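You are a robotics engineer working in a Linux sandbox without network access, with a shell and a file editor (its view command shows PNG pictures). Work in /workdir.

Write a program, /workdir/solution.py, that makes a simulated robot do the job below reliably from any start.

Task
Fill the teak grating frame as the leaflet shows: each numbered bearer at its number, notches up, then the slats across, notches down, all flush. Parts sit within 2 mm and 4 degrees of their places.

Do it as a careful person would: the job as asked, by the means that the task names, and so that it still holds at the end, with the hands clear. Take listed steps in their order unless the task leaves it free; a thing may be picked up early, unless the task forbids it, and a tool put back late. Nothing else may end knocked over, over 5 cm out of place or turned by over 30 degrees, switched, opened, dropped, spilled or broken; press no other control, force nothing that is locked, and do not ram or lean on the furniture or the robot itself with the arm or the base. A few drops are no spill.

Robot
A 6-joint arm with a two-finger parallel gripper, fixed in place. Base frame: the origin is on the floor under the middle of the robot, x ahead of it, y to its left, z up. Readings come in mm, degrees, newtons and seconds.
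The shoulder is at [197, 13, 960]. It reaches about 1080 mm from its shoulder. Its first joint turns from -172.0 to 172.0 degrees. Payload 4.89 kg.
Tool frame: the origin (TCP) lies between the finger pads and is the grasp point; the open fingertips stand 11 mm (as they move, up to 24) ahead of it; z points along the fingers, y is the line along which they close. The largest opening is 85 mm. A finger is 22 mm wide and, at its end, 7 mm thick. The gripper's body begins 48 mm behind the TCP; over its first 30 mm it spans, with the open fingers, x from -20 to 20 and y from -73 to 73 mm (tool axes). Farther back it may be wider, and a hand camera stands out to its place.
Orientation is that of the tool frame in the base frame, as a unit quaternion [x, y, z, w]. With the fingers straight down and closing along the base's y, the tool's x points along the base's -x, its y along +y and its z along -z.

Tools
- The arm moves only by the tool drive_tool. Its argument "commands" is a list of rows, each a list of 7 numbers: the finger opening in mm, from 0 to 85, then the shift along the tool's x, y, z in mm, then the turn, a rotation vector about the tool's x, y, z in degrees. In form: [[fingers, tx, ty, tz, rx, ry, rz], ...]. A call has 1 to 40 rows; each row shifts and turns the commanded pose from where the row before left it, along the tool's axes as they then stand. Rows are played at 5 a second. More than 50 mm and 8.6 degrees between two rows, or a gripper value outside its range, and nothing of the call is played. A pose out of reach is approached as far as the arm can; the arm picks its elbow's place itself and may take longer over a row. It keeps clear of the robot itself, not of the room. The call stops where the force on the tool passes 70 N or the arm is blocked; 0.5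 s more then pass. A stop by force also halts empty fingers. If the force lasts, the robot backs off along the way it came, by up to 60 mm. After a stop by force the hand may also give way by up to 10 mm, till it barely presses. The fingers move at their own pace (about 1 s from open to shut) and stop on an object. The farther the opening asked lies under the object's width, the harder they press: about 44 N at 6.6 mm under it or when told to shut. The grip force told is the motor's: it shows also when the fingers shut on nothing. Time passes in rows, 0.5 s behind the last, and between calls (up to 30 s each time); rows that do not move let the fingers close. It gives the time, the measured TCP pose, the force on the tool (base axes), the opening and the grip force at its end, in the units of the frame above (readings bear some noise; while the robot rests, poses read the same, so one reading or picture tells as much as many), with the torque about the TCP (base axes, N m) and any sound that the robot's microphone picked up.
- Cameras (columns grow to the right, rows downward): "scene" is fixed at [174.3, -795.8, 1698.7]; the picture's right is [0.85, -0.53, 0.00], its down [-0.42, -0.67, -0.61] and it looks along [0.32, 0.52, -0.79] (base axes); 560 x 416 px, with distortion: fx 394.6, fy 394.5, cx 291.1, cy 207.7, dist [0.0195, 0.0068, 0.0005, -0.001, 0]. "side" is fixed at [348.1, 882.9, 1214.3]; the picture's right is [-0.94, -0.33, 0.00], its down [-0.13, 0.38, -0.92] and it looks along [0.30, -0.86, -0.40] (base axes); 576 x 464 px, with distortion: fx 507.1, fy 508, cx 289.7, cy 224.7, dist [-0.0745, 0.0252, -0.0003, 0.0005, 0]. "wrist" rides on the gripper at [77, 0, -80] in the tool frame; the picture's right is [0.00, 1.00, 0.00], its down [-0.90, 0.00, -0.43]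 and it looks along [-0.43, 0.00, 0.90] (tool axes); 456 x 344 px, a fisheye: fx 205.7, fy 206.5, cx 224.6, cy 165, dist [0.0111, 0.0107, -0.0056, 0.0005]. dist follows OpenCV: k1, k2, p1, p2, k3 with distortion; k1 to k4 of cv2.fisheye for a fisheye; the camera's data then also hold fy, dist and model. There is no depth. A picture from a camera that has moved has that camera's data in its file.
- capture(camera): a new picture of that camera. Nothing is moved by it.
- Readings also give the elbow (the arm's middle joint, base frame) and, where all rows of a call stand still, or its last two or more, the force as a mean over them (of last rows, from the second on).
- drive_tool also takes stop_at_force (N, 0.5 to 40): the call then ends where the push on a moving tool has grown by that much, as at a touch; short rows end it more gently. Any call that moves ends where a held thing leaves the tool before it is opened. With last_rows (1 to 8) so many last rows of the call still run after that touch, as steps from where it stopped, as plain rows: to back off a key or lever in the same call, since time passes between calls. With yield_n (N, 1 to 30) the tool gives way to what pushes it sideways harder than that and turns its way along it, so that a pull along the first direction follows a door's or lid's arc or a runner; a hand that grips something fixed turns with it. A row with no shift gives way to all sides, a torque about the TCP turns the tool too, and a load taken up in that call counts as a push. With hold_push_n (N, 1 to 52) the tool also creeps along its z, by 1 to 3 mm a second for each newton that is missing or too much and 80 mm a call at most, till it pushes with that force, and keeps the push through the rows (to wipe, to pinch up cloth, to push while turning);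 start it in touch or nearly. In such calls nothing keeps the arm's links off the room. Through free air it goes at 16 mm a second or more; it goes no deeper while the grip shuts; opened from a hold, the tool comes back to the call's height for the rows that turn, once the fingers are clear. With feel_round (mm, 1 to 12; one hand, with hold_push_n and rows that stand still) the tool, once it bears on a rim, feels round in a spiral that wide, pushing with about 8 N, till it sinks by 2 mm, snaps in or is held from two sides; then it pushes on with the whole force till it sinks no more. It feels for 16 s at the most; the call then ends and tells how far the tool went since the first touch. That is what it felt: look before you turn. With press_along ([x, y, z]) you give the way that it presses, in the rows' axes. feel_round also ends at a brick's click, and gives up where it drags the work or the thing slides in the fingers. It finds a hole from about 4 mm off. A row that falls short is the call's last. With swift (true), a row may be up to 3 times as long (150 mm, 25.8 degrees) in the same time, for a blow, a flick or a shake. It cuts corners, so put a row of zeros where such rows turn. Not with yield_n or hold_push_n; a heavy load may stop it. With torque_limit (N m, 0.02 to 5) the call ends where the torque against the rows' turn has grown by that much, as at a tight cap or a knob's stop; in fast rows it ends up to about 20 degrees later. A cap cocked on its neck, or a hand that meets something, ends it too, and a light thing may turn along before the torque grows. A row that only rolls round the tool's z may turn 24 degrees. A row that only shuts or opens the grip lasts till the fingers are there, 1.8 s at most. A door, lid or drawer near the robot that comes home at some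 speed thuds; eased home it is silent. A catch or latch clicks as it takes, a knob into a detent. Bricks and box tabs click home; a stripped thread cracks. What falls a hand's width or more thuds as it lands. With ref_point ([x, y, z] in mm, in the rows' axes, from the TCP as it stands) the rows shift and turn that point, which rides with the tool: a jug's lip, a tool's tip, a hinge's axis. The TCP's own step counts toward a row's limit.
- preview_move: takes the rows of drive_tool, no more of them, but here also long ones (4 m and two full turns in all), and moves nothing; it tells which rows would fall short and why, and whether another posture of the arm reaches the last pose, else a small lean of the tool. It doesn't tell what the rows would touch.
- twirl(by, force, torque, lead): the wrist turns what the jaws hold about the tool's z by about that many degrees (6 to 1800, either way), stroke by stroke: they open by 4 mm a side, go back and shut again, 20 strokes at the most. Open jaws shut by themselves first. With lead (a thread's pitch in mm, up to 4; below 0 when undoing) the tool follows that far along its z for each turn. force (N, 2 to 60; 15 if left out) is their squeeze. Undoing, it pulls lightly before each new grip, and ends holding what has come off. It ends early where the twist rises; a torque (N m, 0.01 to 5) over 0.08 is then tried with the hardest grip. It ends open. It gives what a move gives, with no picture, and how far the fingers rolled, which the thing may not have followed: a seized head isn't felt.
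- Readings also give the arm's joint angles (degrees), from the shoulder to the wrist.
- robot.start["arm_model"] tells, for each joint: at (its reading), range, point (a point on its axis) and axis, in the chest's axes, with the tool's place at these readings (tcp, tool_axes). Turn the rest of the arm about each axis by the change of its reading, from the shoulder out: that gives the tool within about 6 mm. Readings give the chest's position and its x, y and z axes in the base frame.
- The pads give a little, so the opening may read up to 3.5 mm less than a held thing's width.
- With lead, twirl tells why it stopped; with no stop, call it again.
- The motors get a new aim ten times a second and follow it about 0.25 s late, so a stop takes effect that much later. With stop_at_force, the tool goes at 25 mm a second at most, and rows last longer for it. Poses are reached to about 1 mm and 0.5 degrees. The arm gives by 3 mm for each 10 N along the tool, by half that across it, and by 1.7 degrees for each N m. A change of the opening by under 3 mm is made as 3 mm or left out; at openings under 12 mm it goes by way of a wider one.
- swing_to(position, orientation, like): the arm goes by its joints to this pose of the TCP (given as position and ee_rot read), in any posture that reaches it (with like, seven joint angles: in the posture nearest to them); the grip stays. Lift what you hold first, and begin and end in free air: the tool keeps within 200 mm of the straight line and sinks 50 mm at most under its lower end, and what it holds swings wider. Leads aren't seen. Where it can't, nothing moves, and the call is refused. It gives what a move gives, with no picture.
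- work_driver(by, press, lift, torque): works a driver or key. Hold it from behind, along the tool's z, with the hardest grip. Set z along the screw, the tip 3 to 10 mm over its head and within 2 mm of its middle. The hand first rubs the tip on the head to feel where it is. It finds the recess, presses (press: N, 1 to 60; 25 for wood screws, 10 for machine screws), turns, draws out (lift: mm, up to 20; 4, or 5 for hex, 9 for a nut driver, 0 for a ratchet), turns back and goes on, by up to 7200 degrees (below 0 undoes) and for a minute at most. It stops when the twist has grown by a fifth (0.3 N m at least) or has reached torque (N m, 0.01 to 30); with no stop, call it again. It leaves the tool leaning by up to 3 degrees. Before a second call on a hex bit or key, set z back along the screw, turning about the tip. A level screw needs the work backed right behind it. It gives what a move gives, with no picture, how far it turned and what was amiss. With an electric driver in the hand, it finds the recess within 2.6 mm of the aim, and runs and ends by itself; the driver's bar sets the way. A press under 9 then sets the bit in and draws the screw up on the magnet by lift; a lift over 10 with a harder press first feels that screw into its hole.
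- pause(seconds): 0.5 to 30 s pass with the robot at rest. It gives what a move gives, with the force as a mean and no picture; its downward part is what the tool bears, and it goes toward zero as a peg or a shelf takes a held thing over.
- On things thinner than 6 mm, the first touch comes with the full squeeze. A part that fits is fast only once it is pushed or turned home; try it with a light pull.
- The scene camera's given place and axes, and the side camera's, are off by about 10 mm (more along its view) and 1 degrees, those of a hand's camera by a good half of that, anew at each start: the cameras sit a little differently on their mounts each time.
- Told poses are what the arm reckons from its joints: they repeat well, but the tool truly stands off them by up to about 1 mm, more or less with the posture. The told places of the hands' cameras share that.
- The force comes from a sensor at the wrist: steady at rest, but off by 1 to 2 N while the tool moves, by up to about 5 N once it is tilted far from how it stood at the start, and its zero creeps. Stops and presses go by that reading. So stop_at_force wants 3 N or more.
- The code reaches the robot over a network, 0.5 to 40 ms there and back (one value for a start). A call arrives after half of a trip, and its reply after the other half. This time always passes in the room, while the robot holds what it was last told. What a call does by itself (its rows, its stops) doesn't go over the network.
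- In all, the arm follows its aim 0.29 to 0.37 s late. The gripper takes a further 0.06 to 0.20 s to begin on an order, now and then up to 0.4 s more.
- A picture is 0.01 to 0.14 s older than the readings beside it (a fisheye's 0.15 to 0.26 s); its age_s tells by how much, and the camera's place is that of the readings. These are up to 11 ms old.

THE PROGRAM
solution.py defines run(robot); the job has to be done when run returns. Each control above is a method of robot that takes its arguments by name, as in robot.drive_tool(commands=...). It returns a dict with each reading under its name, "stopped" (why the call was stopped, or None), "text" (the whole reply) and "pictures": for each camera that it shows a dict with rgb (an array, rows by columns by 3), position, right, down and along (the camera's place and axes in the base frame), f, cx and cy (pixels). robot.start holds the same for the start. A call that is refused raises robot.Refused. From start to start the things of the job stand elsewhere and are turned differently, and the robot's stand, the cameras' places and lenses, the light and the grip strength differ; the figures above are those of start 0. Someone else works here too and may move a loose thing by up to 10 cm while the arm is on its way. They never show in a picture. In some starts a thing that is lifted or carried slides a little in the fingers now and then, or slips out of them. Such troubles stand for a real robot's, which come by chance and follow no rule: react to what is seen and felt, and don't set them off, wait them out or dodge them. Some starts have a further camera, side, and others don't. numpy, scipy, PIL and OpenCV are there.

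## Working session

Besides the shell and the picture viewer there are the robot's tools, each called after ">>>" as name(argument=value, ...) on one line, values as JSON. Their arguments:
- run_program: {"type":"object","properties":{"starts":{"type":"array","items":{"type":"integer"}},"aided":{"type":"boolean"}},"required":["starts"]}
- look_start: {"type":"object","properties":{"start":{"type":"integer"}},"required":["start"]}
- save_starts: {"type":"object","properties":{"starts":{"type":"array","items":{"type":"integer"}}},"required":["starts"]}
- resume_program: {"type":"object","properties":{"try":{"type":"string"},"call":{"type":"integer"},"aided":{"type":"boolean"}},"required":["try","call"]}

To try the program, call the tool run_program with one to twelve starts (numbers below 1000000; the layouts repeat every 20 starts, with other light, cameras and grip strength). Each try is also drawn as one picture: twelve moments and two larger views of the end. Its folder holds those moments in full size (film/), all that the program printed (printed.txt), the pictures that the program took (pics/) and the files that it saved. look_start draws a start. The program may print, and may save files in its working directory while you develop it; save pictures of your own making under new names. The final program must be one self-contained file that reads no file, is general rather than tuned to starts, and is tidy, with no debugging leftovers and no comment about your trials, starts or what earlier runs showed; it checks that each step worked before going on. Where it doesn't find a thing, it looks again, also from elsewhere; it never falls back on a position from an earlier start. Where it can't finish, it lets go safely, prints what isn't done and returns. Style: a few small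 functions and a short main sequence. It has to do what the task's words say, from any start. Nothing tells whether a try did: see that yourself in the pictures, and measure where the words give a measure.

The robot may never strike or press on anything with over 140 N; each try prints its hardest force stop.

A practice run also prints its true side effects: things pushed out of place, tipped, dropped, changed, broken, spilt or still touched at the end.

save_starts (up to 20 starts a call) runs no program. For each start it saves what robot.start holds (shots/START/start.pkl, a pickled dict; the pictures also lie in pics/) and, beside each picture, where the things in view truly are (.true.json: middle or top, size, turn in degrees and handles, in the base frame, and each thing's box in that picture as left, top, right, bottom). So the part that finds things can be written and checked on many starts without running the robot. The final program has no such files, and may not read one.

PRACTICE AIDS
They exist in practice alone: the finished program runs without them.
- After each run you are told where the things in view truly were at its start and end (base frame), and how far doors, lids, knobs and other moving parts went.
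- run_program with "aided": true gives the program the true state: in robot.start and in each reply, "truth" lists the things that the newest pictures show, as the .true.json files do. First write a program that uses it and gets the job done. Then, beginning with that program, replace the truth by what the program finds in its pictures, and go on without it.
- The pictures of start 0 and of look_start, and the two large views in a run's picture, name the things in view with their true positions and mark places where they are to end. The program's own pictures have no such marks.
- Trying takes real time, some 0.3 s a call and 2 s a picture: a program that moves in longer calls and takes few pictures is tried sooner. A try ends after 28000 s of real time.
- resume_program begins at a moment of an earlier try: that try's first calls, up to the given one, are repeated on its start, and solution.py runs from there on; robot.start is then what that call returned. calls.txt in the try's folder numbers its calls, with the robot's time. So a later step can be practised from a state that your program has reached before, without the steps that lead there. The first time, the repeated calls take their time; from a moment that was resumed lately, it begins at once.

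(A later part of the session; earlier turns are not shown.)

View /workdir/v/a.png

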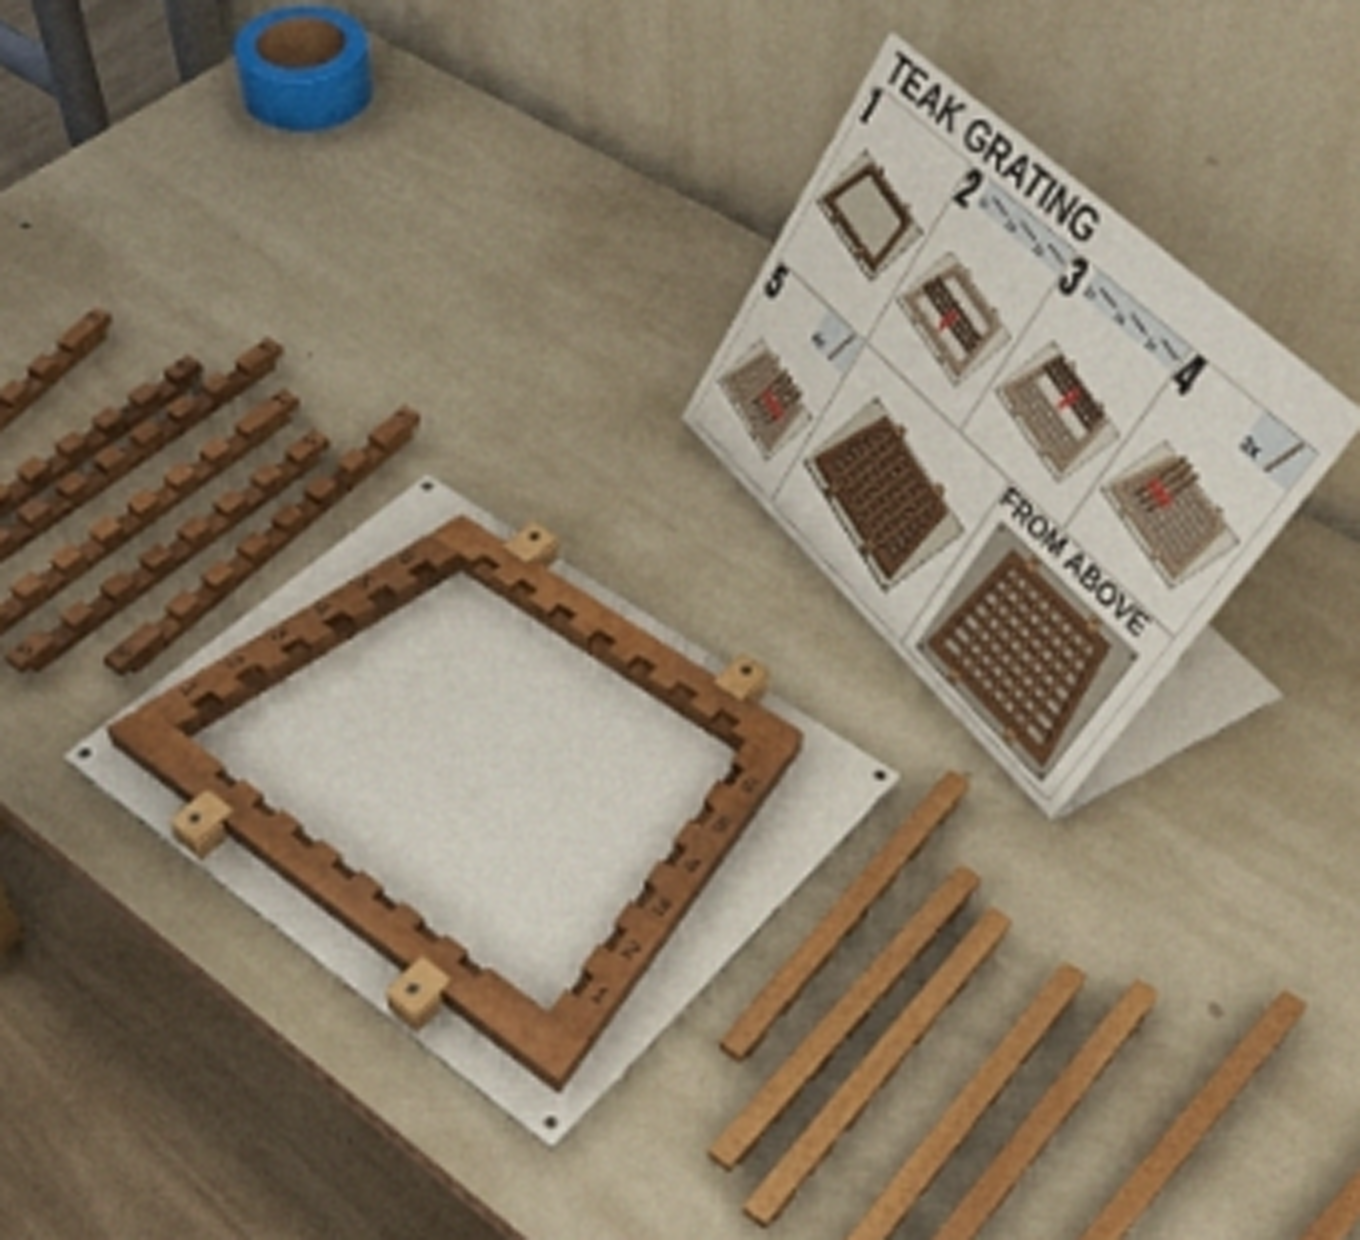

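```bash
cd /workdir; cat > solution.py <<'E'
import numpy as np, pickle
from scipy.spatial.transform import Rotation as Ro

def down(yaw=0, pitch=0):
    return Ro.from_euler('z',yaw,degrees=True)*Ro.from_euler('y',180+pitch,degrees=True)

class Arm:
    def __init__(s,robot):
        s.r=robot; s.last=robot.start; s.p=np.array(robot.start['position']); s.R=Ro.from_quat(robot.start['ee_rot']); s.w=85
    def go(s,p,R=None,w=None,**k):
        R=s.R if R is None else R; w=s.w if w is None else w
        p=np.array(p,float)
        rv=(s.R.inv()*R).as_rotvec(degrees=True)
        n=int(max(1,np.ceil(np.linalg.norm(p-s.p)/45),np.ceil(np.linalg.norm(rv)/8)))
        rows=[]; Rc=s.R
        for i in range(n):
            rows.append([w,*Rc.inv().apply((p-s.p)/n),*(rv/n)])
            Rc=Rc*Ro.from_rotvec(rv/n,degrees=True)
        rows.append([w,0,0,0,0,0,0])
        s.last=s.r.drive_tool(commands=[[float(x) for x in r] for r in rows],**k)
        s.p,s.R,s.w=p,R,w
        print(np.round(p,1),'->',s.last['text'].replace('\n',' | '), list(s.last.get('pictures',{})))
        return s.last

def run(robot):
    a=Arm(robot); out=[]
    def shot(n):
        r=robot.capture(camera='wrist'); out.append((n,{k:v for k,v in r.items()}))
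    a.go([500,-100,1000],down(0)); shot('over')
    a.go([600,-100,950],down(0)); shot('f1')
    a.go([600,-100,880],down(0)); shot('f2')
    a.go([540,-100,820],down(0)); shot('f3')
    a.go([600,0,820],down(0)); shot('f4')
    a.go([600,0,820],down(90)); shot('f5')
    a.go([600,-100,860],down(90)); shot('f6')
    a.go([600,-200,820],down(-90)); shot('f7')
    a.go([660,-100,820],down(0)); shot('f8')
    a.go([720,-100,920],down(0,-35)); shot('leaf')
    a.go([760,-20,900],down(0,-35)); shot('leaf')
    a.go([760,-180,900],down(0,-35)); shot('leaf')
    a.go([620,-100,920],down(0))
    a.go([620,250,920],down(0)); shot('b1')
    a.go([620,230,820],down(0)); shot('b2')
    a.go([520,230,810],down(0)); shot('b3')
    a.go([620,230,820],down(90)); shot('b4')
    a.go([600,-450,920],down(0)); shot('s1')
    a.go([600,-420,820],down(0)); shot('s2')
    a.go([600,-620,800],down(90)); shot('s3')
    pickle.dump(out,open('shots.pkl','wb'))
E
```

```text
(no output)
```

>>> run_program(starts=[0], aided=true)

```text
start 0: the program ran to its end; ended at 46 s after 39 calls; force stops 0; side effects: none; picture: runs/003_start0/film.png
truly, at the start (base frame, mm): grating bearer middle [647.0, 232.0, 749.0], turned -1.0 degrees; grating bearer middle [704.0, 382.0, 749.0], turned 174.0 degrees; grating bearer middle [585.0, 130.0, 749.0], turned -6.0 degrees; grating bearer middle [629.0, 273.0, 749.0], turned 0.0 degrees; grating bearer middle [611.0, 189.0, 749.0], turned 1.0 degrees; grating bearer middle [591.0, 323.0, 749.0], turned 1.0 degrees; grating slat middle [519.0, -338.0, 749.0], turned 1.0 degrees; grating slat middle [608.0, -380.0, 749.0], turned 0.0 degrees; grating slat middle [600.0, -420.0, 749.0], turned 0.0 degrees; grating slat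 middle [538.0, -469.0, 749.0], turned 0.0 degrees; grating slat middle [608.0, -500.0, 749.0], turned 0.0 degrees; grating slat middle [584.0, -544.0, 749.0], turned 0.0 degrees; grating slat middle [589.0, -638.0, 749.0], turned 161.0 degrees
truly, at the end (base frame, mm): grating bearer middle [647.0, 232.0, 749.0], turned -1.0 degrees; grating bearer middle [704.0, 382.0, 749.0], turned 174.0 degrees; grating bearer middle [585.0, 130.0, 749.0], turned -6.0 degrees; grating bearer middle [629.0, 273.0, 749.0], turned 0.0 degrees; grating bearer middle [611.0, 189.0, 749.0], turned 1.0 degrees; grating bearer middle [591.0, 323.0, 749.0], turned 1.0 degrees; grating slat middle [519.0, -338.0, 749.0], turned 1.0 degrees; grating slat middle [608.0, -380.0, 749.0], turned 0.0 degrees; grating slat middle [600.0, -420.0, 749.0], turned 0.0 degrees; grating slat middle [538.0, -469.0, 749.0], turned 0.0 degrees; grating slat middle [608.0, -500.0, 749.0], turned 0.0 degrees; grating slat middle [584.0, -544.0, 749.0], turned 0.0 degrees; grating slat middle [589.0, -638.0, 749.0], turned 161.0 degrees
4, 89.8, 9.7] | elbow: [260.9, 40.0, 1331.8] | joints allow a turn about the tool's z of: [160.0, -180.0] | chest position: [0.0, -0.1, 960.2] | chest axes: [[1.0, 0.0, 0.0], [0.0, 1.0, 0.0], [0.0, 0.0, 1.0]] []
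[520. 230. 810.] -> time_s: 33.7 | position: [520.7, 229.8, 811.0] | ee_rot: [0.002, 1.0, 0.002, 0.001] | force: [0.0, 0.1, -0.1] | moment: [0.0, 0.0, 0.0] | width: 85.1 | grasp_force: 0.0 | joint angles: [11.3, 20.7, 0.0, 120.4, 141.2, 89.8, 11.6] | elbow: [206.0, 36.0, 1358.2] | joints allow a turn about the tool's z of: [160.0, -180.0] | chest position: [0.0, -0.1, 960.2] | chest axes: [[1.0, 0.0, 0.0], [0.0, 1.0, 0.0], [0.0, 0.0, 1.0]] []
[620. 230. 820.] -> time_s: 37.0 | position: [620.6, 229.3, 820.7] | ee_rot: [-0.706, 0.708, 0.003, 0.002] | force: [-0.2, 0.1, 0.2] | moment: [-0.01, -0.04, 0.0] | width: 85.1 | grasp_force: 0.2 | joint angles: [9.3, 28.9, 0.0, 104.5, 133.3, 89.6, -80.6] | elbow: [262.0, 40.0, 1332.1] | joints allow a turn about the tool's z of: [250.0, -90.0] | chest position: [0.0, -0.1, 960.2] | chest axes: [[1.0, 0.0, 0.0], [0.0, 1.0, 0.0], [0.0, 0.0, 1.0]] []
[ 600. -450.  920.] -> time_s: 41.0 | position: [599.8, -450.5, 920.3] | ee_rot: [0.002, 1.0, -0.001, -0.002] | force: [-0.1, 0.6, 0.1] | moment: [-0.09, -0.01, 0.0] | width: 85.1 | grasp_force: 0.0 | joint angles: [-50.8, 32.8, 0.0, 80.4, 113.1, 90.2, -50.6] | elbow: [211.1, -174.0, 1317.0] | joints allow a turn about the tool's z of: [220.0, -120.0] | chest position: [0.0, -0.1, 960.2] | chest axes: [[1.0, -0.0001, 0.0], [0.0001, 1.0, 0.0], [0.0, 0.0, 1.0]] []
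[ 600. -420.  820.] -> time_s: 42.4 | position: [599.9, -420.2, 820.5] | ee_rot: [0.001, 1.0, -0.001, -0.002] | force: [-0.4, -0.1, 0.6] | moment: [0.01, -0.06, 0.01] | width: 85.1 | grasp_force: 0.1 | joint angles: [-49.1, 37.3, 0.0, 89.5, 126.8, 90.2, -49.0] | elbow: [233.9, -189.9, 1297.9] | joints allow a turn about the tool's z of: [220.0, -120.0] | chest position: [0.0, -0.1, 960.2] | chest axes: [[1.0, 0.0, 0.0], [0.0, 1.0, 0.0], [0.0, 0.0, 1.0]] []
[ 600. -620.  800.] -> time_s: 45.7 | position: [599.8, -620.0, 800.0] | ee_rot: [0.708, -0.706, -0.001, 0.002] | force: [0.1, 0.3, 0.3] | moment: [-0.05, 0.04, 0.0] | width: 85.1 | grasp_force: 0.0 | joint angles: [-58.3, 55.8, 0.0, 57.7, 113.5, 90.2, -148.4] | elbow: [251.0, -296.1, 1199.0] | joints allow a turn about the tool's z of: [320.0, -20.0] | chest position: [0.0, -0.1, 960.2] | chest axes: [[1.0, 0.0, 0.0], [0.0, 1.0, 0.0], [0.0, 0.0, 1.0]] []
```

```bash
cd /workdir; ls runs/003_start0 runs/003_start0/pics; cat runs/003_start0/printed.txt | cut -c1-200; cat > sheet.py <<'E'
import sys,cv2,numpy as np
def sheet(files,out,cols=3,sc=1.0):
    ims=[]
    for f in files:
        im=cv2.imread(f) if isinstance(f,str) else f
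        if sc!=1: im=cv2.resize(im,None,fx=sc,fy=sc,interpolation=cv2.INTER_CUBIC)
        im=im.copy()
        if isinstance(f,str): cv2.putText(im,f.split('/')[-1][:-4],(3,14),0,0.5,(0,255,255),1)
        ims.append(im)
    h=max(i.shape[0] for i in ims); w=max(i.shape[1] for i in ims)
    ims=[cv2.copyMakeBorder(i,0,h-i.shape[0],0,w-i.shape[1],0) for i in ims]
    while len(ims)%cols: ims.append(np.zeros_like(ims[0]))
    cv2.imwrite(out,np.vstack([np.hstack(ims[i:i+cols]) for i in range(0,len(ims),cols)]))
if __name__=='__main__':
    sheet(sys.argv[4:],sys.argv[1],int(sys.argv[2]),float(sys.argv[3]))
E
python3 sheet.py v/a.png 3 1.3 $(ls runs/003_start0/pics/*wrist.png | sed -n 1,9p); python3 sheet.py v/b.png 3 1.3 $(ls runs/003_start0/pics/*wrist.png | sed -n 10,21p)
```

```text
runs/003_start0:
calls.txt
film
film.png
pics
printed.txt
shots.pkl
solution.py

runs/003_start0/pics:
000_scene.json
000_scene.png
000_side.json
000_side.png
000_wrist.json
000_wrist.png
002_wrist.json
002_wrist.png
004_wrist.json
004_wrist.png
007_wrist.json
007_wrist.png
009_wrist.json
009_wrist.png
011_wrist.json
011_wrist.png
014_wrist.json
014_wrist.png
016_wrist.json
016_wrist.png
019_wrist.json
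019_wrist.png
021_wrist.json
021_wrist.png
024_wrist.json
024_wrist.png
026_wrist.json
026_wrist.png
028_wrist.json
028_wrist.png
032_wrist.json
032_wrist.png
034_wrist.json
034_wrist.png
036_wrist.json
036_wrist.png
039_wrist.json
039_wrist.png
041_wrist.json
041_wrist.png
044_wrist.json
044_wrist.png
046_wrist.json
046_wrist.png
[ 500. -100. 1000.] -> time_s: 2.8 | position: [500.1, -100.7, 1000.4] | ee_rot: [0.0, 1.0, 0.002, 0.001] | force: [-0.5, 0.0, 0.0] | moment: [-0.01, -0.06, -0.01] | width: 85.1 | grasp_force: 0.0 | j
[ 600. -100.  950.] -> time_s: 4.2 | position: [600.0, -99.9, 950.0] | ee_rot: [0.0, 1.0, 0.002, 0.0] | force: [-0.3, 0.4, 0.0] | moment: [-0.07, -0.03, 0.01] | width: 85.1 | grasp_force: 0.0 | joint 
[ 600. -100.  880.] -> time_s: 5.5 | position: [600.1, -100.1, 879.9] | ee_rot: [0.0, 1.0, 0.002, 0.001] | force: [-0.1, 0.4, 0.5] | moment: [-0.06, -0.01, -0.01] | width: 85.1 | grasp_force: 0.1 | jo
[ 540. -100.  820.] -> time_s: 6.7 | position: [539.2, -100.4, 820.1] | ee_rot: [0.0, 1.0, 0.002, 0.001] | force: [0.5, -0.4, 0.8] | moment: [0.06, 0.08, 0.01] | width: 85.1 | grasp_force: 0.2 | joint
[600.   0. 820.] -> time_s: 8.1 | position: [599.7, -0.1, 819.9] | ee_rot: [0.001, 1.0, 0.0, 0.0] | force: [-0.4, -0.2, 0.1] | moment: [0.02, -0.06, 0.0] | width: 85.1 | grasp_force: 0.1 | joint angle
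[600.   0. 820.] -> time_s: 11.4 | position: [600.0, -0.3, 820.2] | ee_rot: [-0.707, 0.707, 0.001, -0.001] | force: [-0.1, -0.2, 0.2] | moment: [0.02, -0.04, 0.0] | width: 85.1 | grasp_force: 0.0 | jo
[ 600. -100.  860.] -> time_s: 12.8 | position: [599.8, -100.5, 860.2] | ee_rot: [-0.706, 0.708, 0.002, -0.001] | force: [0.1, 0.3, -0.4] | moment: [-0.03, 0.03, -0.01] | width: 85.1 | grasp_force: 0.
[ 600. -200.  820.] -> time_s: 18.2 | position: [599.9, -201.0, 820.7] | ee_rot: [0.709, 0.705, 0.001, 0.0] | force: [-0.1, 0.5, 0.3] | moment: [-0.06, 0.0, 0.01] | width: 85.1 | grasp_force: 0.0 | jo
[ 660. -100.  820.] -> time_s: 21.5 | position: [660.2, -100.8, 820.5] | ee_rot: [0.002, 1.0, 0.003, -0.001] | force: [-0.2, -0.3, 0.1] | moment: [0.04, -0.03, -0.01] | width: 85.1 | grasp_force: 0.1 
[ 720. -100.  920.] -> time_s: 23.3 | position: [719.7, -100.9, 920.4] | ee_rot: [0.002, 0.954, 0.002, 0.3] | force: [-0.2, -0.3, -0.5] | moment: [-0.03, -0.06, 0.01] | width: 85.1 | grasp_force: 0.0 
[760. -20. 900.] -> time_s: 24.7 | position: [759.7, -20.6, 900.6] | ee_rot: [0.003, 0.954, 0.001, 0.3] | force: [-0.3, -0.8, -0.1] | moment: [0.03, -0.06, 0.06] | width: 85.1 | grasp_force: 0.0 | joi
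[ 760. -180.  900.] -> time_s: 26.4 | position: [760.0, -181.2, 900.4] | ee_rot: [0.003, 0.954, 0.001, 0.299] | force: [-0.2, 0.2, -0.2] | moment: [-0.07, -0.04, -0.02] | width: 85.1 | grasp_force: 0.
[ 620. -100.  920.] -> time_s: 28.3 | position: [620.2, -100.4, 921.2] | ee_rot: [0.002, 1.0, 0.0, 0.0] | force: [0.0, 0.2, 1.0] | moment: [-0.02, 0.0, 0.0] | width: 85.1 | grasp_force: 0.0 | joint an
[620. 250. 920.] -> time_s: 30.9 | position: [620.4, 249.9, 921.1] | ee_rot: [0.002, 1.0, 0.001, 0.0] | force: [-0.4, -0.2, -0.5] | moment: [0.03, -0.05, 0.0] | width: 85.1 | grasp_force: 0.1 | joint 
[620. 230. 820.] -> time_s: 32.3 | position: [620.4, 229.6, 820.7] | ee_rot: [0.003, 1.0, 0.002, 0.0] | force: [-0.2, -0.1, 0.5] | moment: [0.01, -0.03, 0.01] | width: 85.1 | grasp_force: 0.1 | joint 
[520. 230. 810.] -> time_s: 33.7 | position: [520.7, 229.8, 811.0] | ee_rot: [0.002, 1.0, 0.002, 0.001] | force: [0.0, 0.1, -0.1] | moment: [0.0, 0.0, 0.0] | width: 85.1 | grasp_force: 0.0 | joint ang
[620. 230. 820.] -> time_s: 37.0 | position: [620.6, 229.3, 820.7] | ee_rot: [-0.706, 0.708, 0.003, 0.002] | force: [-0.2, 0.1, 0.2] | moment: [-0.01, -0.04, 0.0] | width: 85.1 | grasp_force: 0.2 | jo
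[ 600. -450.  920.] -> time_s: 41.0 | position: [599.8, -450.5, 920.3] | ee_rot: [0.002, 1.0, -0.001, -0.002] | force: [-0.1, 0.6, 0.1] | moment: [-0.09, -0.01, 0.0] | width: 85.1 | grasp_force: 0.0 |
[ 600. -420.  820.] -> time_s: 42.4 | position: [599.9, -420.2, 820.5] | ee_rot: [0.001, 1.0, -0.001, -0.002] | force: [-0.4, -0.1, 0.6] | moment: [0.01, -0.06, 0.01] | width: 85.1 | grasp_force: 0.1 
[ 600. -620.  800.] -> time_s: 45.7 | position: [599.8, -620.0, 800.0] | ee_rot: [0.708, -0.706, -0.001, 0.002] | force: [0.1, 0.3, 0.3] | moment: [-0.05, 0.04, 0.0] | width: 85.1 | grasp_force: 0.0 |
```

View /workdir/v/a.png

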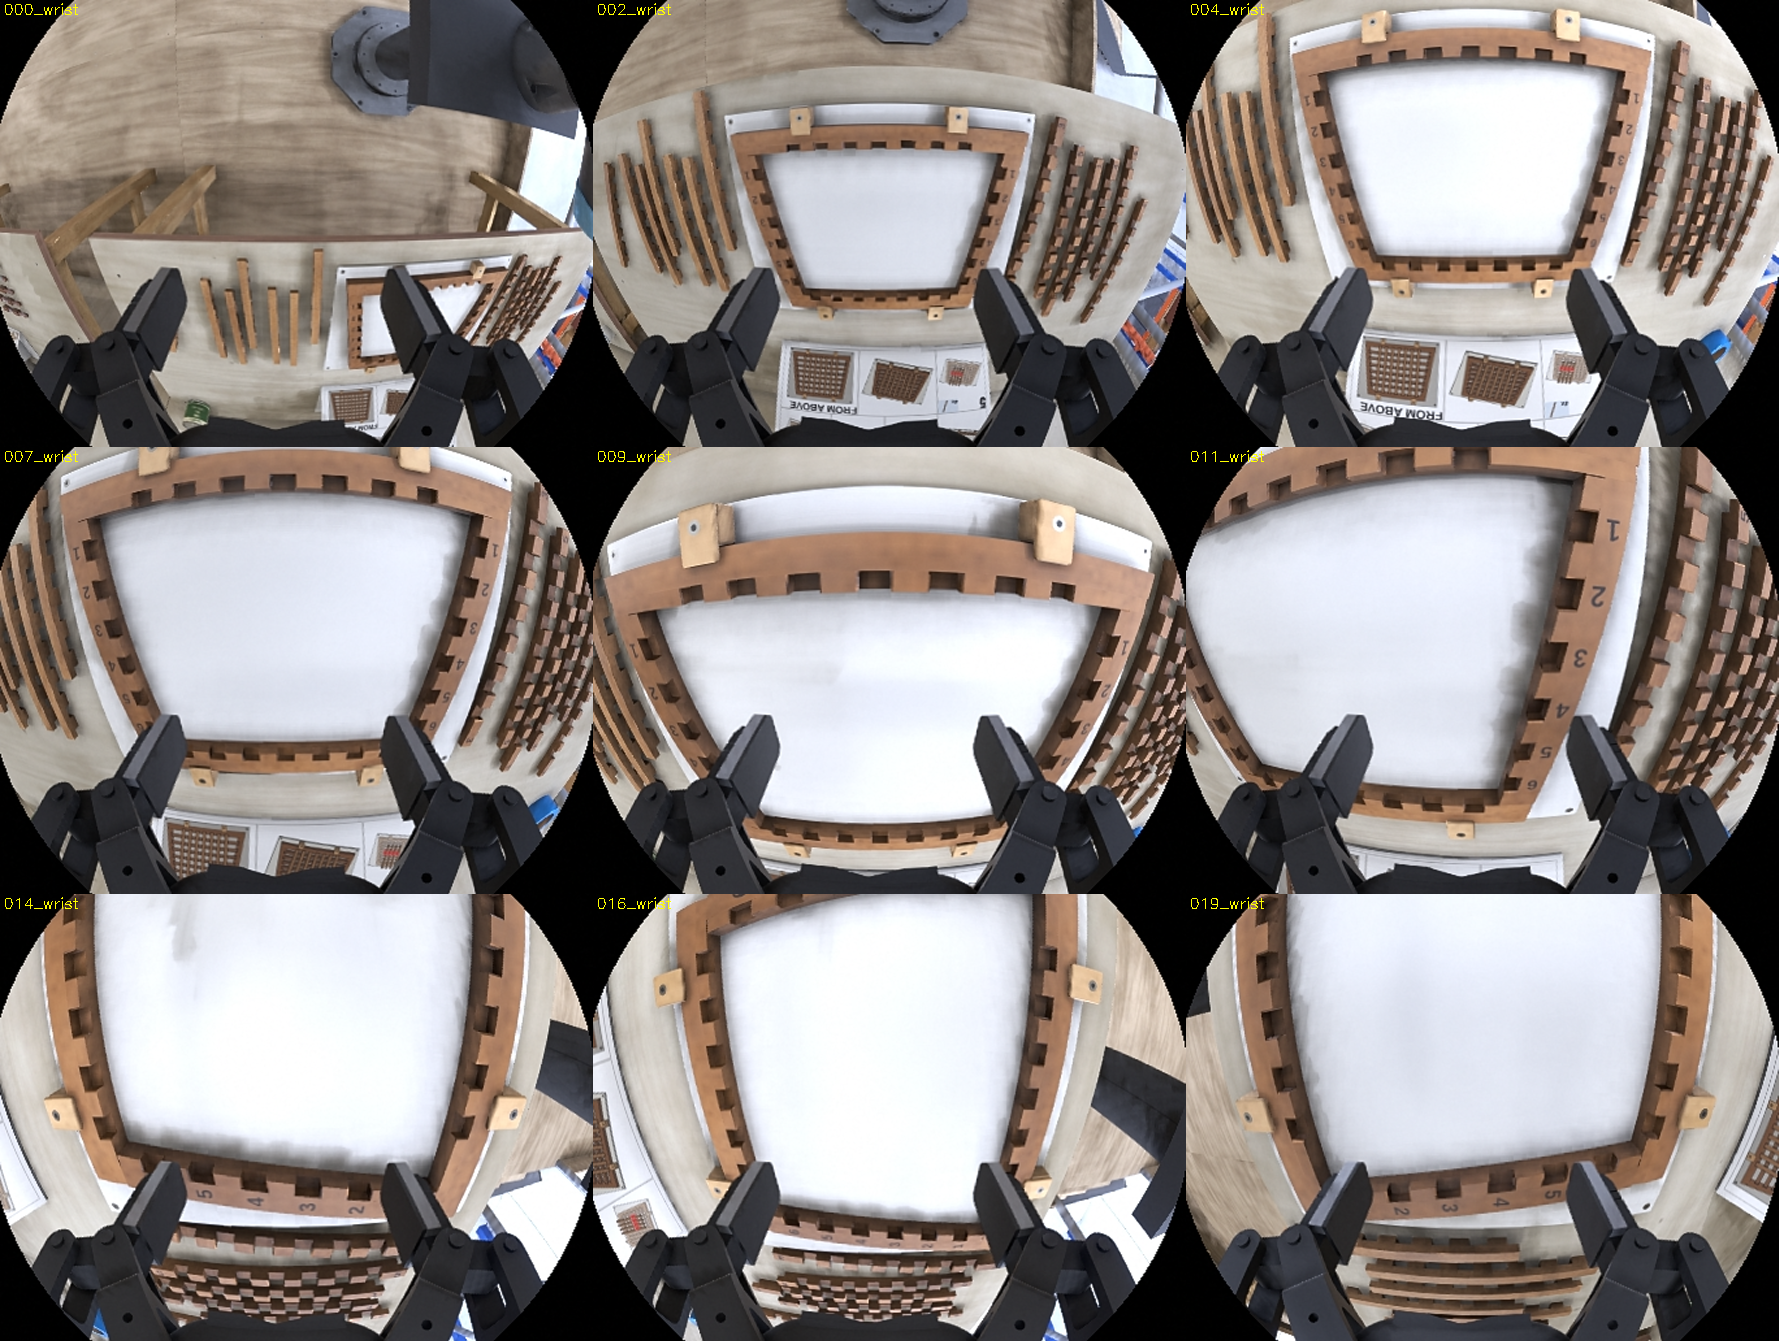

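View /workdir/v/b.png

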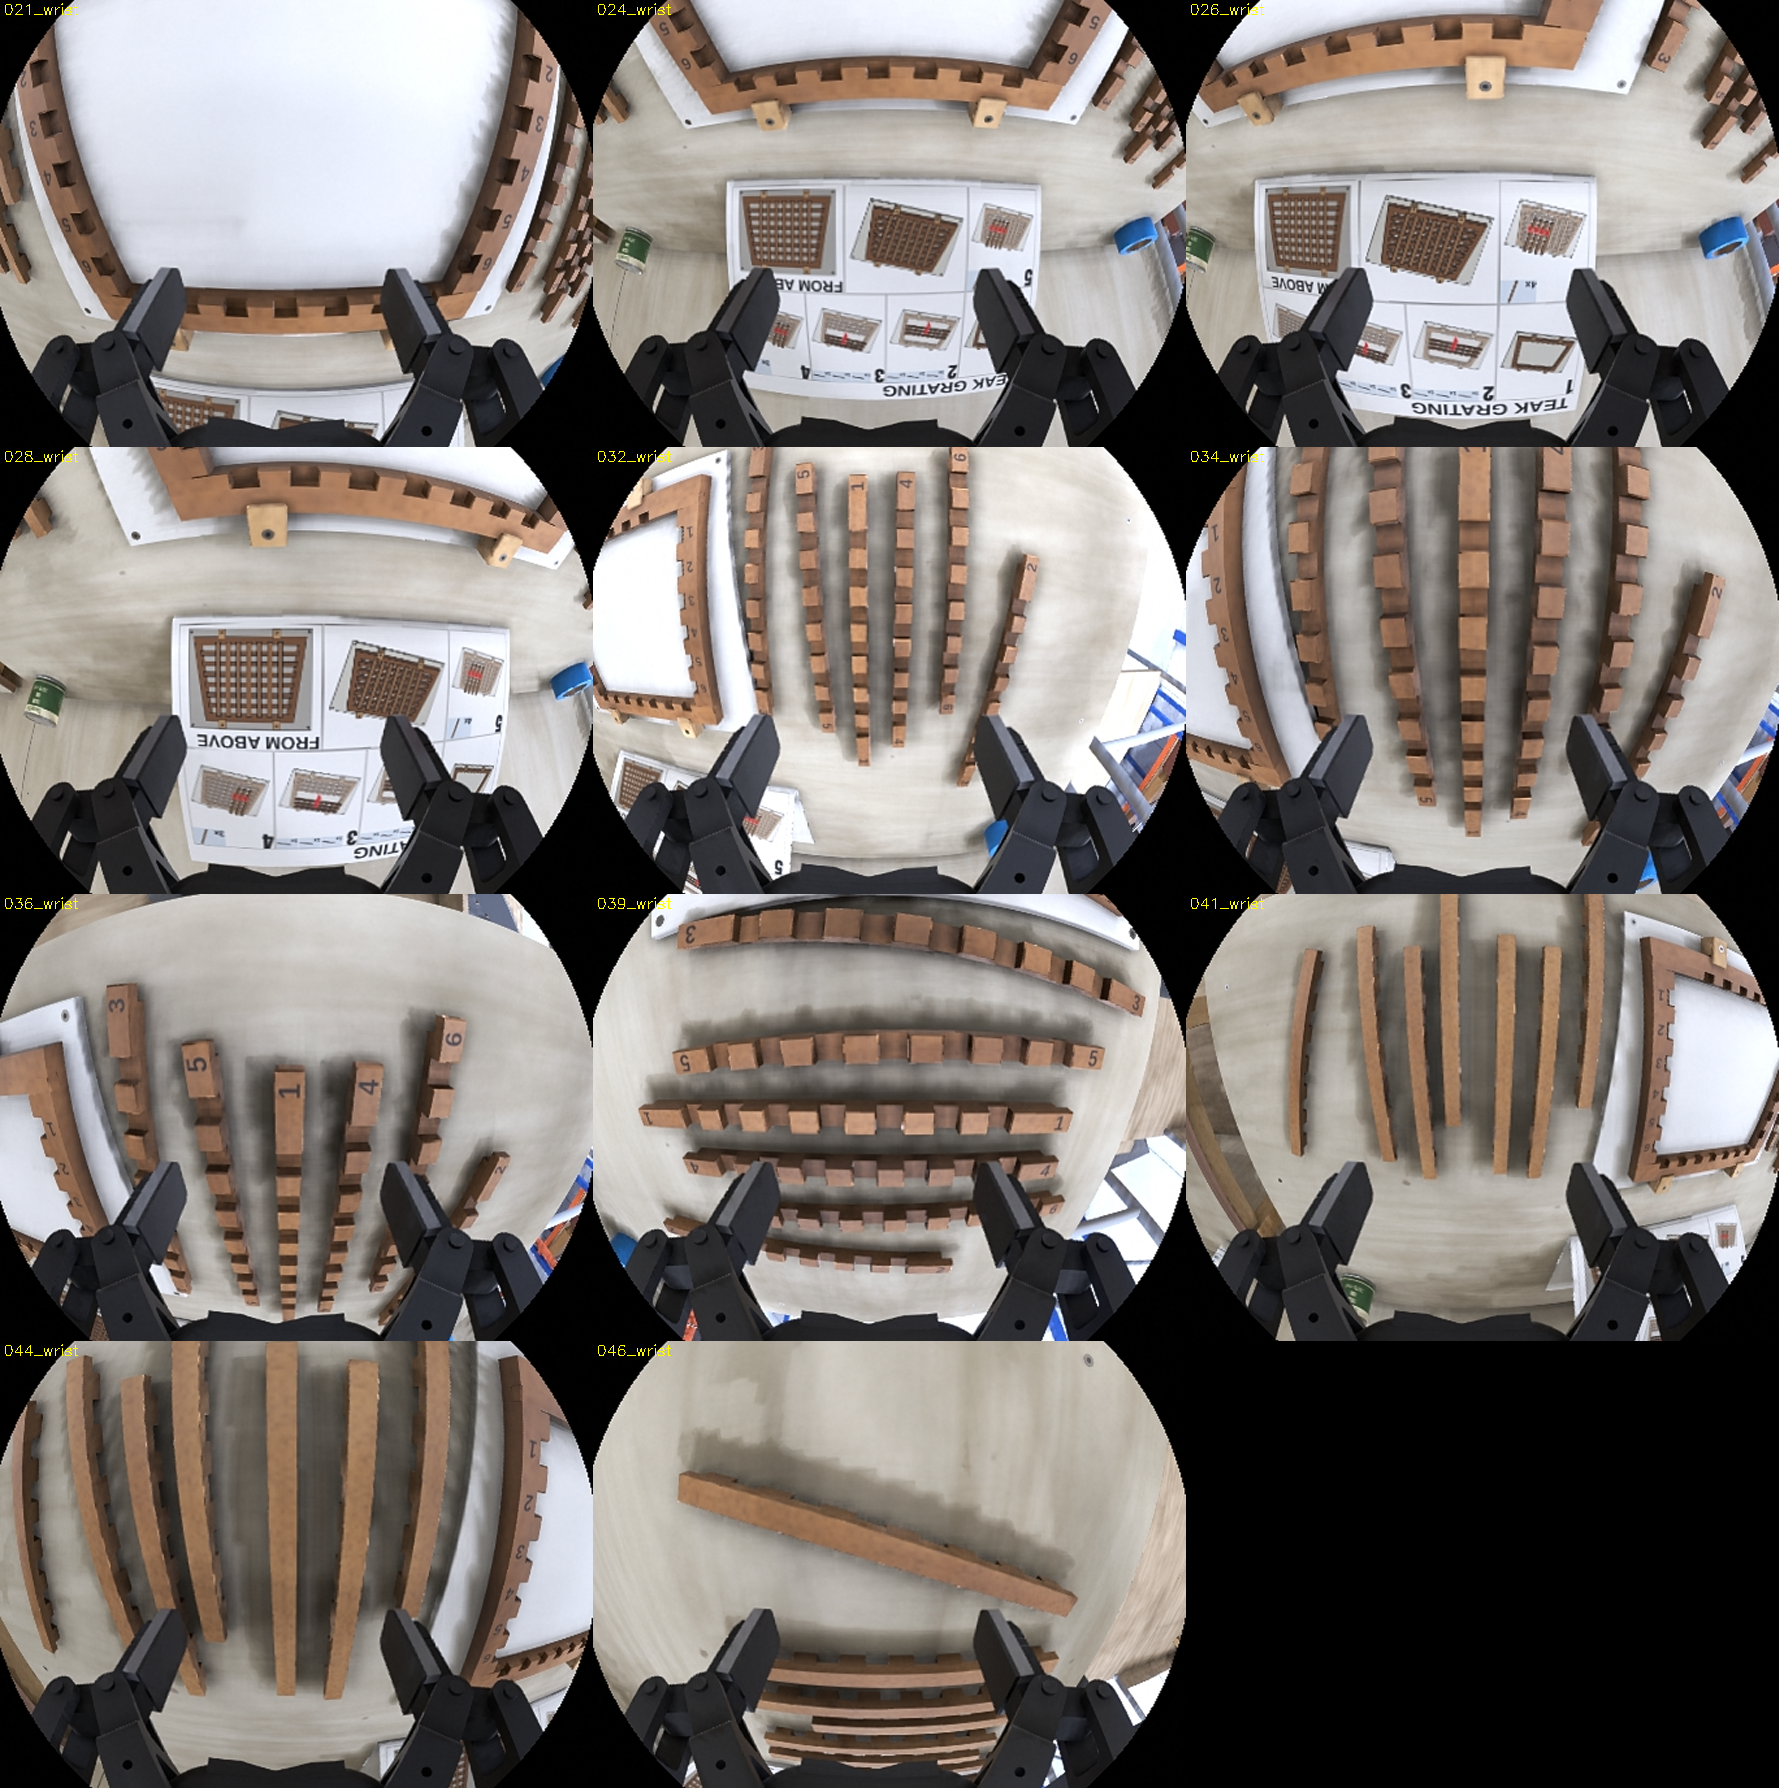

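```bash
cd /workdir; cat > lib.py <<'E'
import numpy as np, cv2, pickle
from scipy.spatial.transform import Rotation as Ro
def proj(pic,P,pos=None,Rc=None):
    if Rc is None: Rc=np.array([pic['right'],pic['down'],pic['along']]); pos=pic['position']
    q=(P-pos)@Rc.T
    r=np.hypot(q[...,0],q[...,1])+1e-9
    k=pic['dist']
    if pic['model']=='fisheye':
        t=np.arctan2(r,q[...,2]); t2=t*t
        s=t*(1+t2*(k[0]+t2*(k[1]+t2*(k[2]+t2*k[3]))))/r
        x,y=q[...,0]*s,q[...,1]*s
    else:
        a,b=q[...,0]/q[...,2],q[...,1]/q[...,2]; r2=a*a+b*b
        g=1+r2*(k[0]+r2*(k[1]+r2*k[4]))
        x=a*g+2*k[2]*a*b+k[3]*(r2+2*a*a); y=b*g+k[2]*(r2+2*b*b)+2*k[3]*a*b
    return np.stack([pic['cx']+pic['f']*x,pic['cy']+pic['fy']*y],-1)
def ortho(pic,x0,x1,y0,y1,z,s=3):
    X,Y=np.meshgrid(np.arange(x1,x0,-1/s),np.arange(y1,y0,-1/s),indexing='ij')
    uv=proj(pic,np.stack([X,Y,0*X+z],-1)).astype(np.float32)
    return cv2.remap(pic['rgb'][:,:,::-1].copy(),uv[...,0],uv[...,1],cv2.INTER_CUBIC)
E
python3 - <<'E'
from lib import *
from sheet import sheet
S=pickle.load(open('runs/003_start0/shots.pkl','rb'))
print(S[0][1].keys()); print(S[0][1]['text'])
P=[s[1]['pictures']['wrist'] for s in S]
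a=cv2.rotate(P[10]['rgb'][130:330,40:330,::-1].copy(),cv2.ROTATE_180); b=cv2.rotate(P[11]['rgb'][125:325,120:410,::-1].copy(),cv2.ROTATE_180)
sheet([a,b],'v/a.png',1,4)
sheet([ortho(P[2],440,780,-310,110,762,3)],'v/b.png',1,1)
E
```

```text
dict_keys(['stopped', 'text', 'taken', 'truth', 'pictures'])
taken
```

View /workdir/v/a.png

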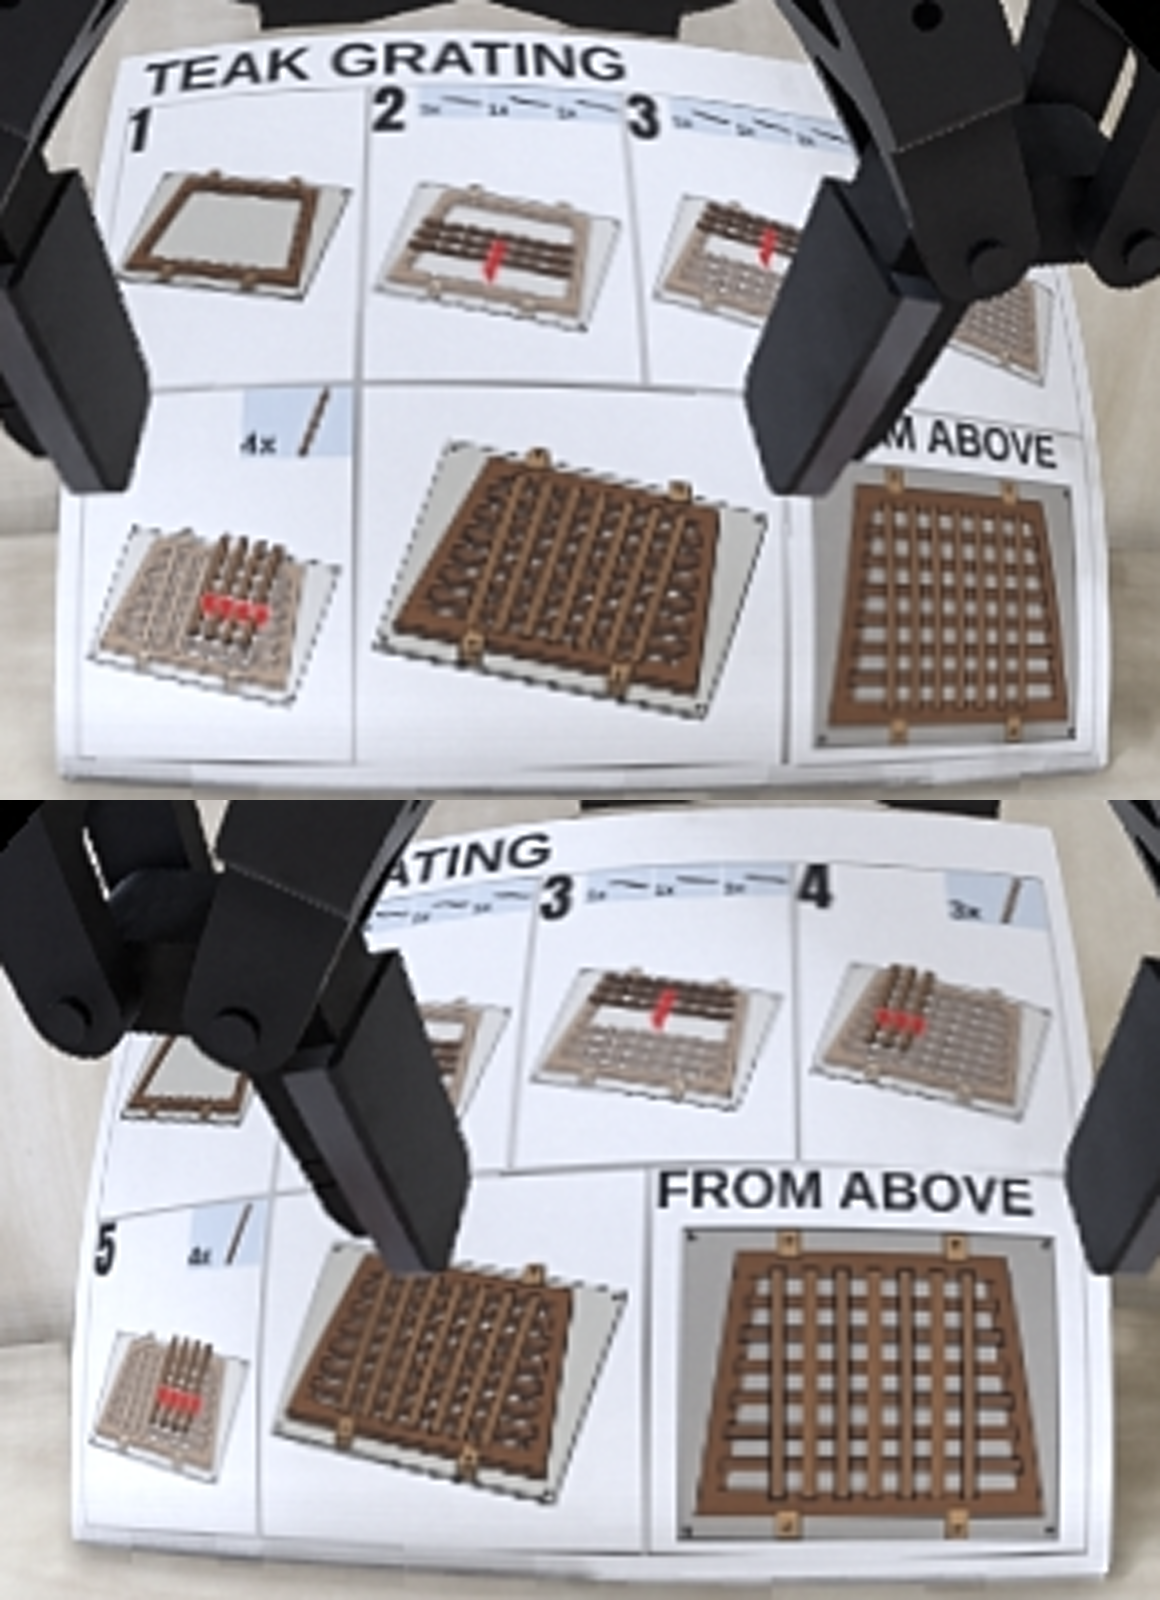

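View /workdir/v/b.png

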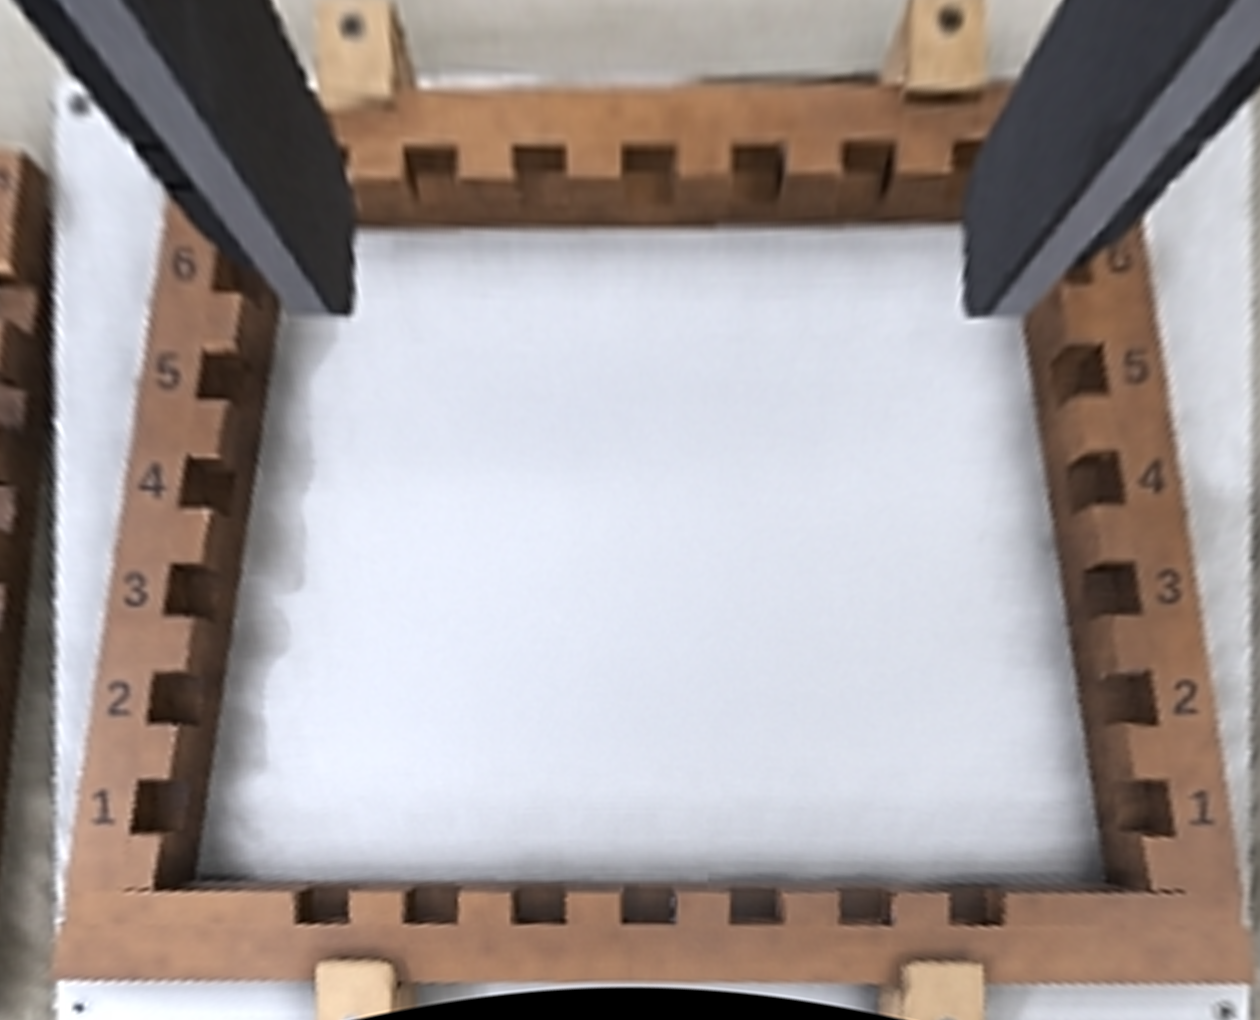

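```bash
cd /workdir; python3 - <<'E'
from lib import *
from sheet import sheet
S=pickle.load(open('runs/003_start0/shots.pkl','rb'))
P=[s[1]['pictures']['wrist'] for s in S]
f=lambda i,r0,r1,c0,c1: P[i]['rgb'][r0:r1,c0:c1,::-1].copy()
sheet([f(3,40,140,130,330),f(5,200,300,130,330),f(15,0,100,50,250),f(15,100,200,20,220),f(18,90,190,50,250),f(18,230,330,130,330),f(14,50,150,70,270),f(4,30,130,200,400)],'v/a.png',2,4)
print(S[0][1]['truth'][:2])
E
```

```text
[{'name': 'grating bearer', 'centre': [647.0, 232.0, 749.0], 'size': [320.0, 15.0, 18.0], 'yaw': -1.0, 'tilt': 0, 'foot_top_z': [740.0, 758.0]}, {'name': 'grating bearer', 'centre': [704.0, 382.0, 749.0], 'size': [309.0, 15.0, 18.0], 'yaw': 174.0, 'tilt': 0, 'foot_top_z': [740.0, 758.0]}]
```

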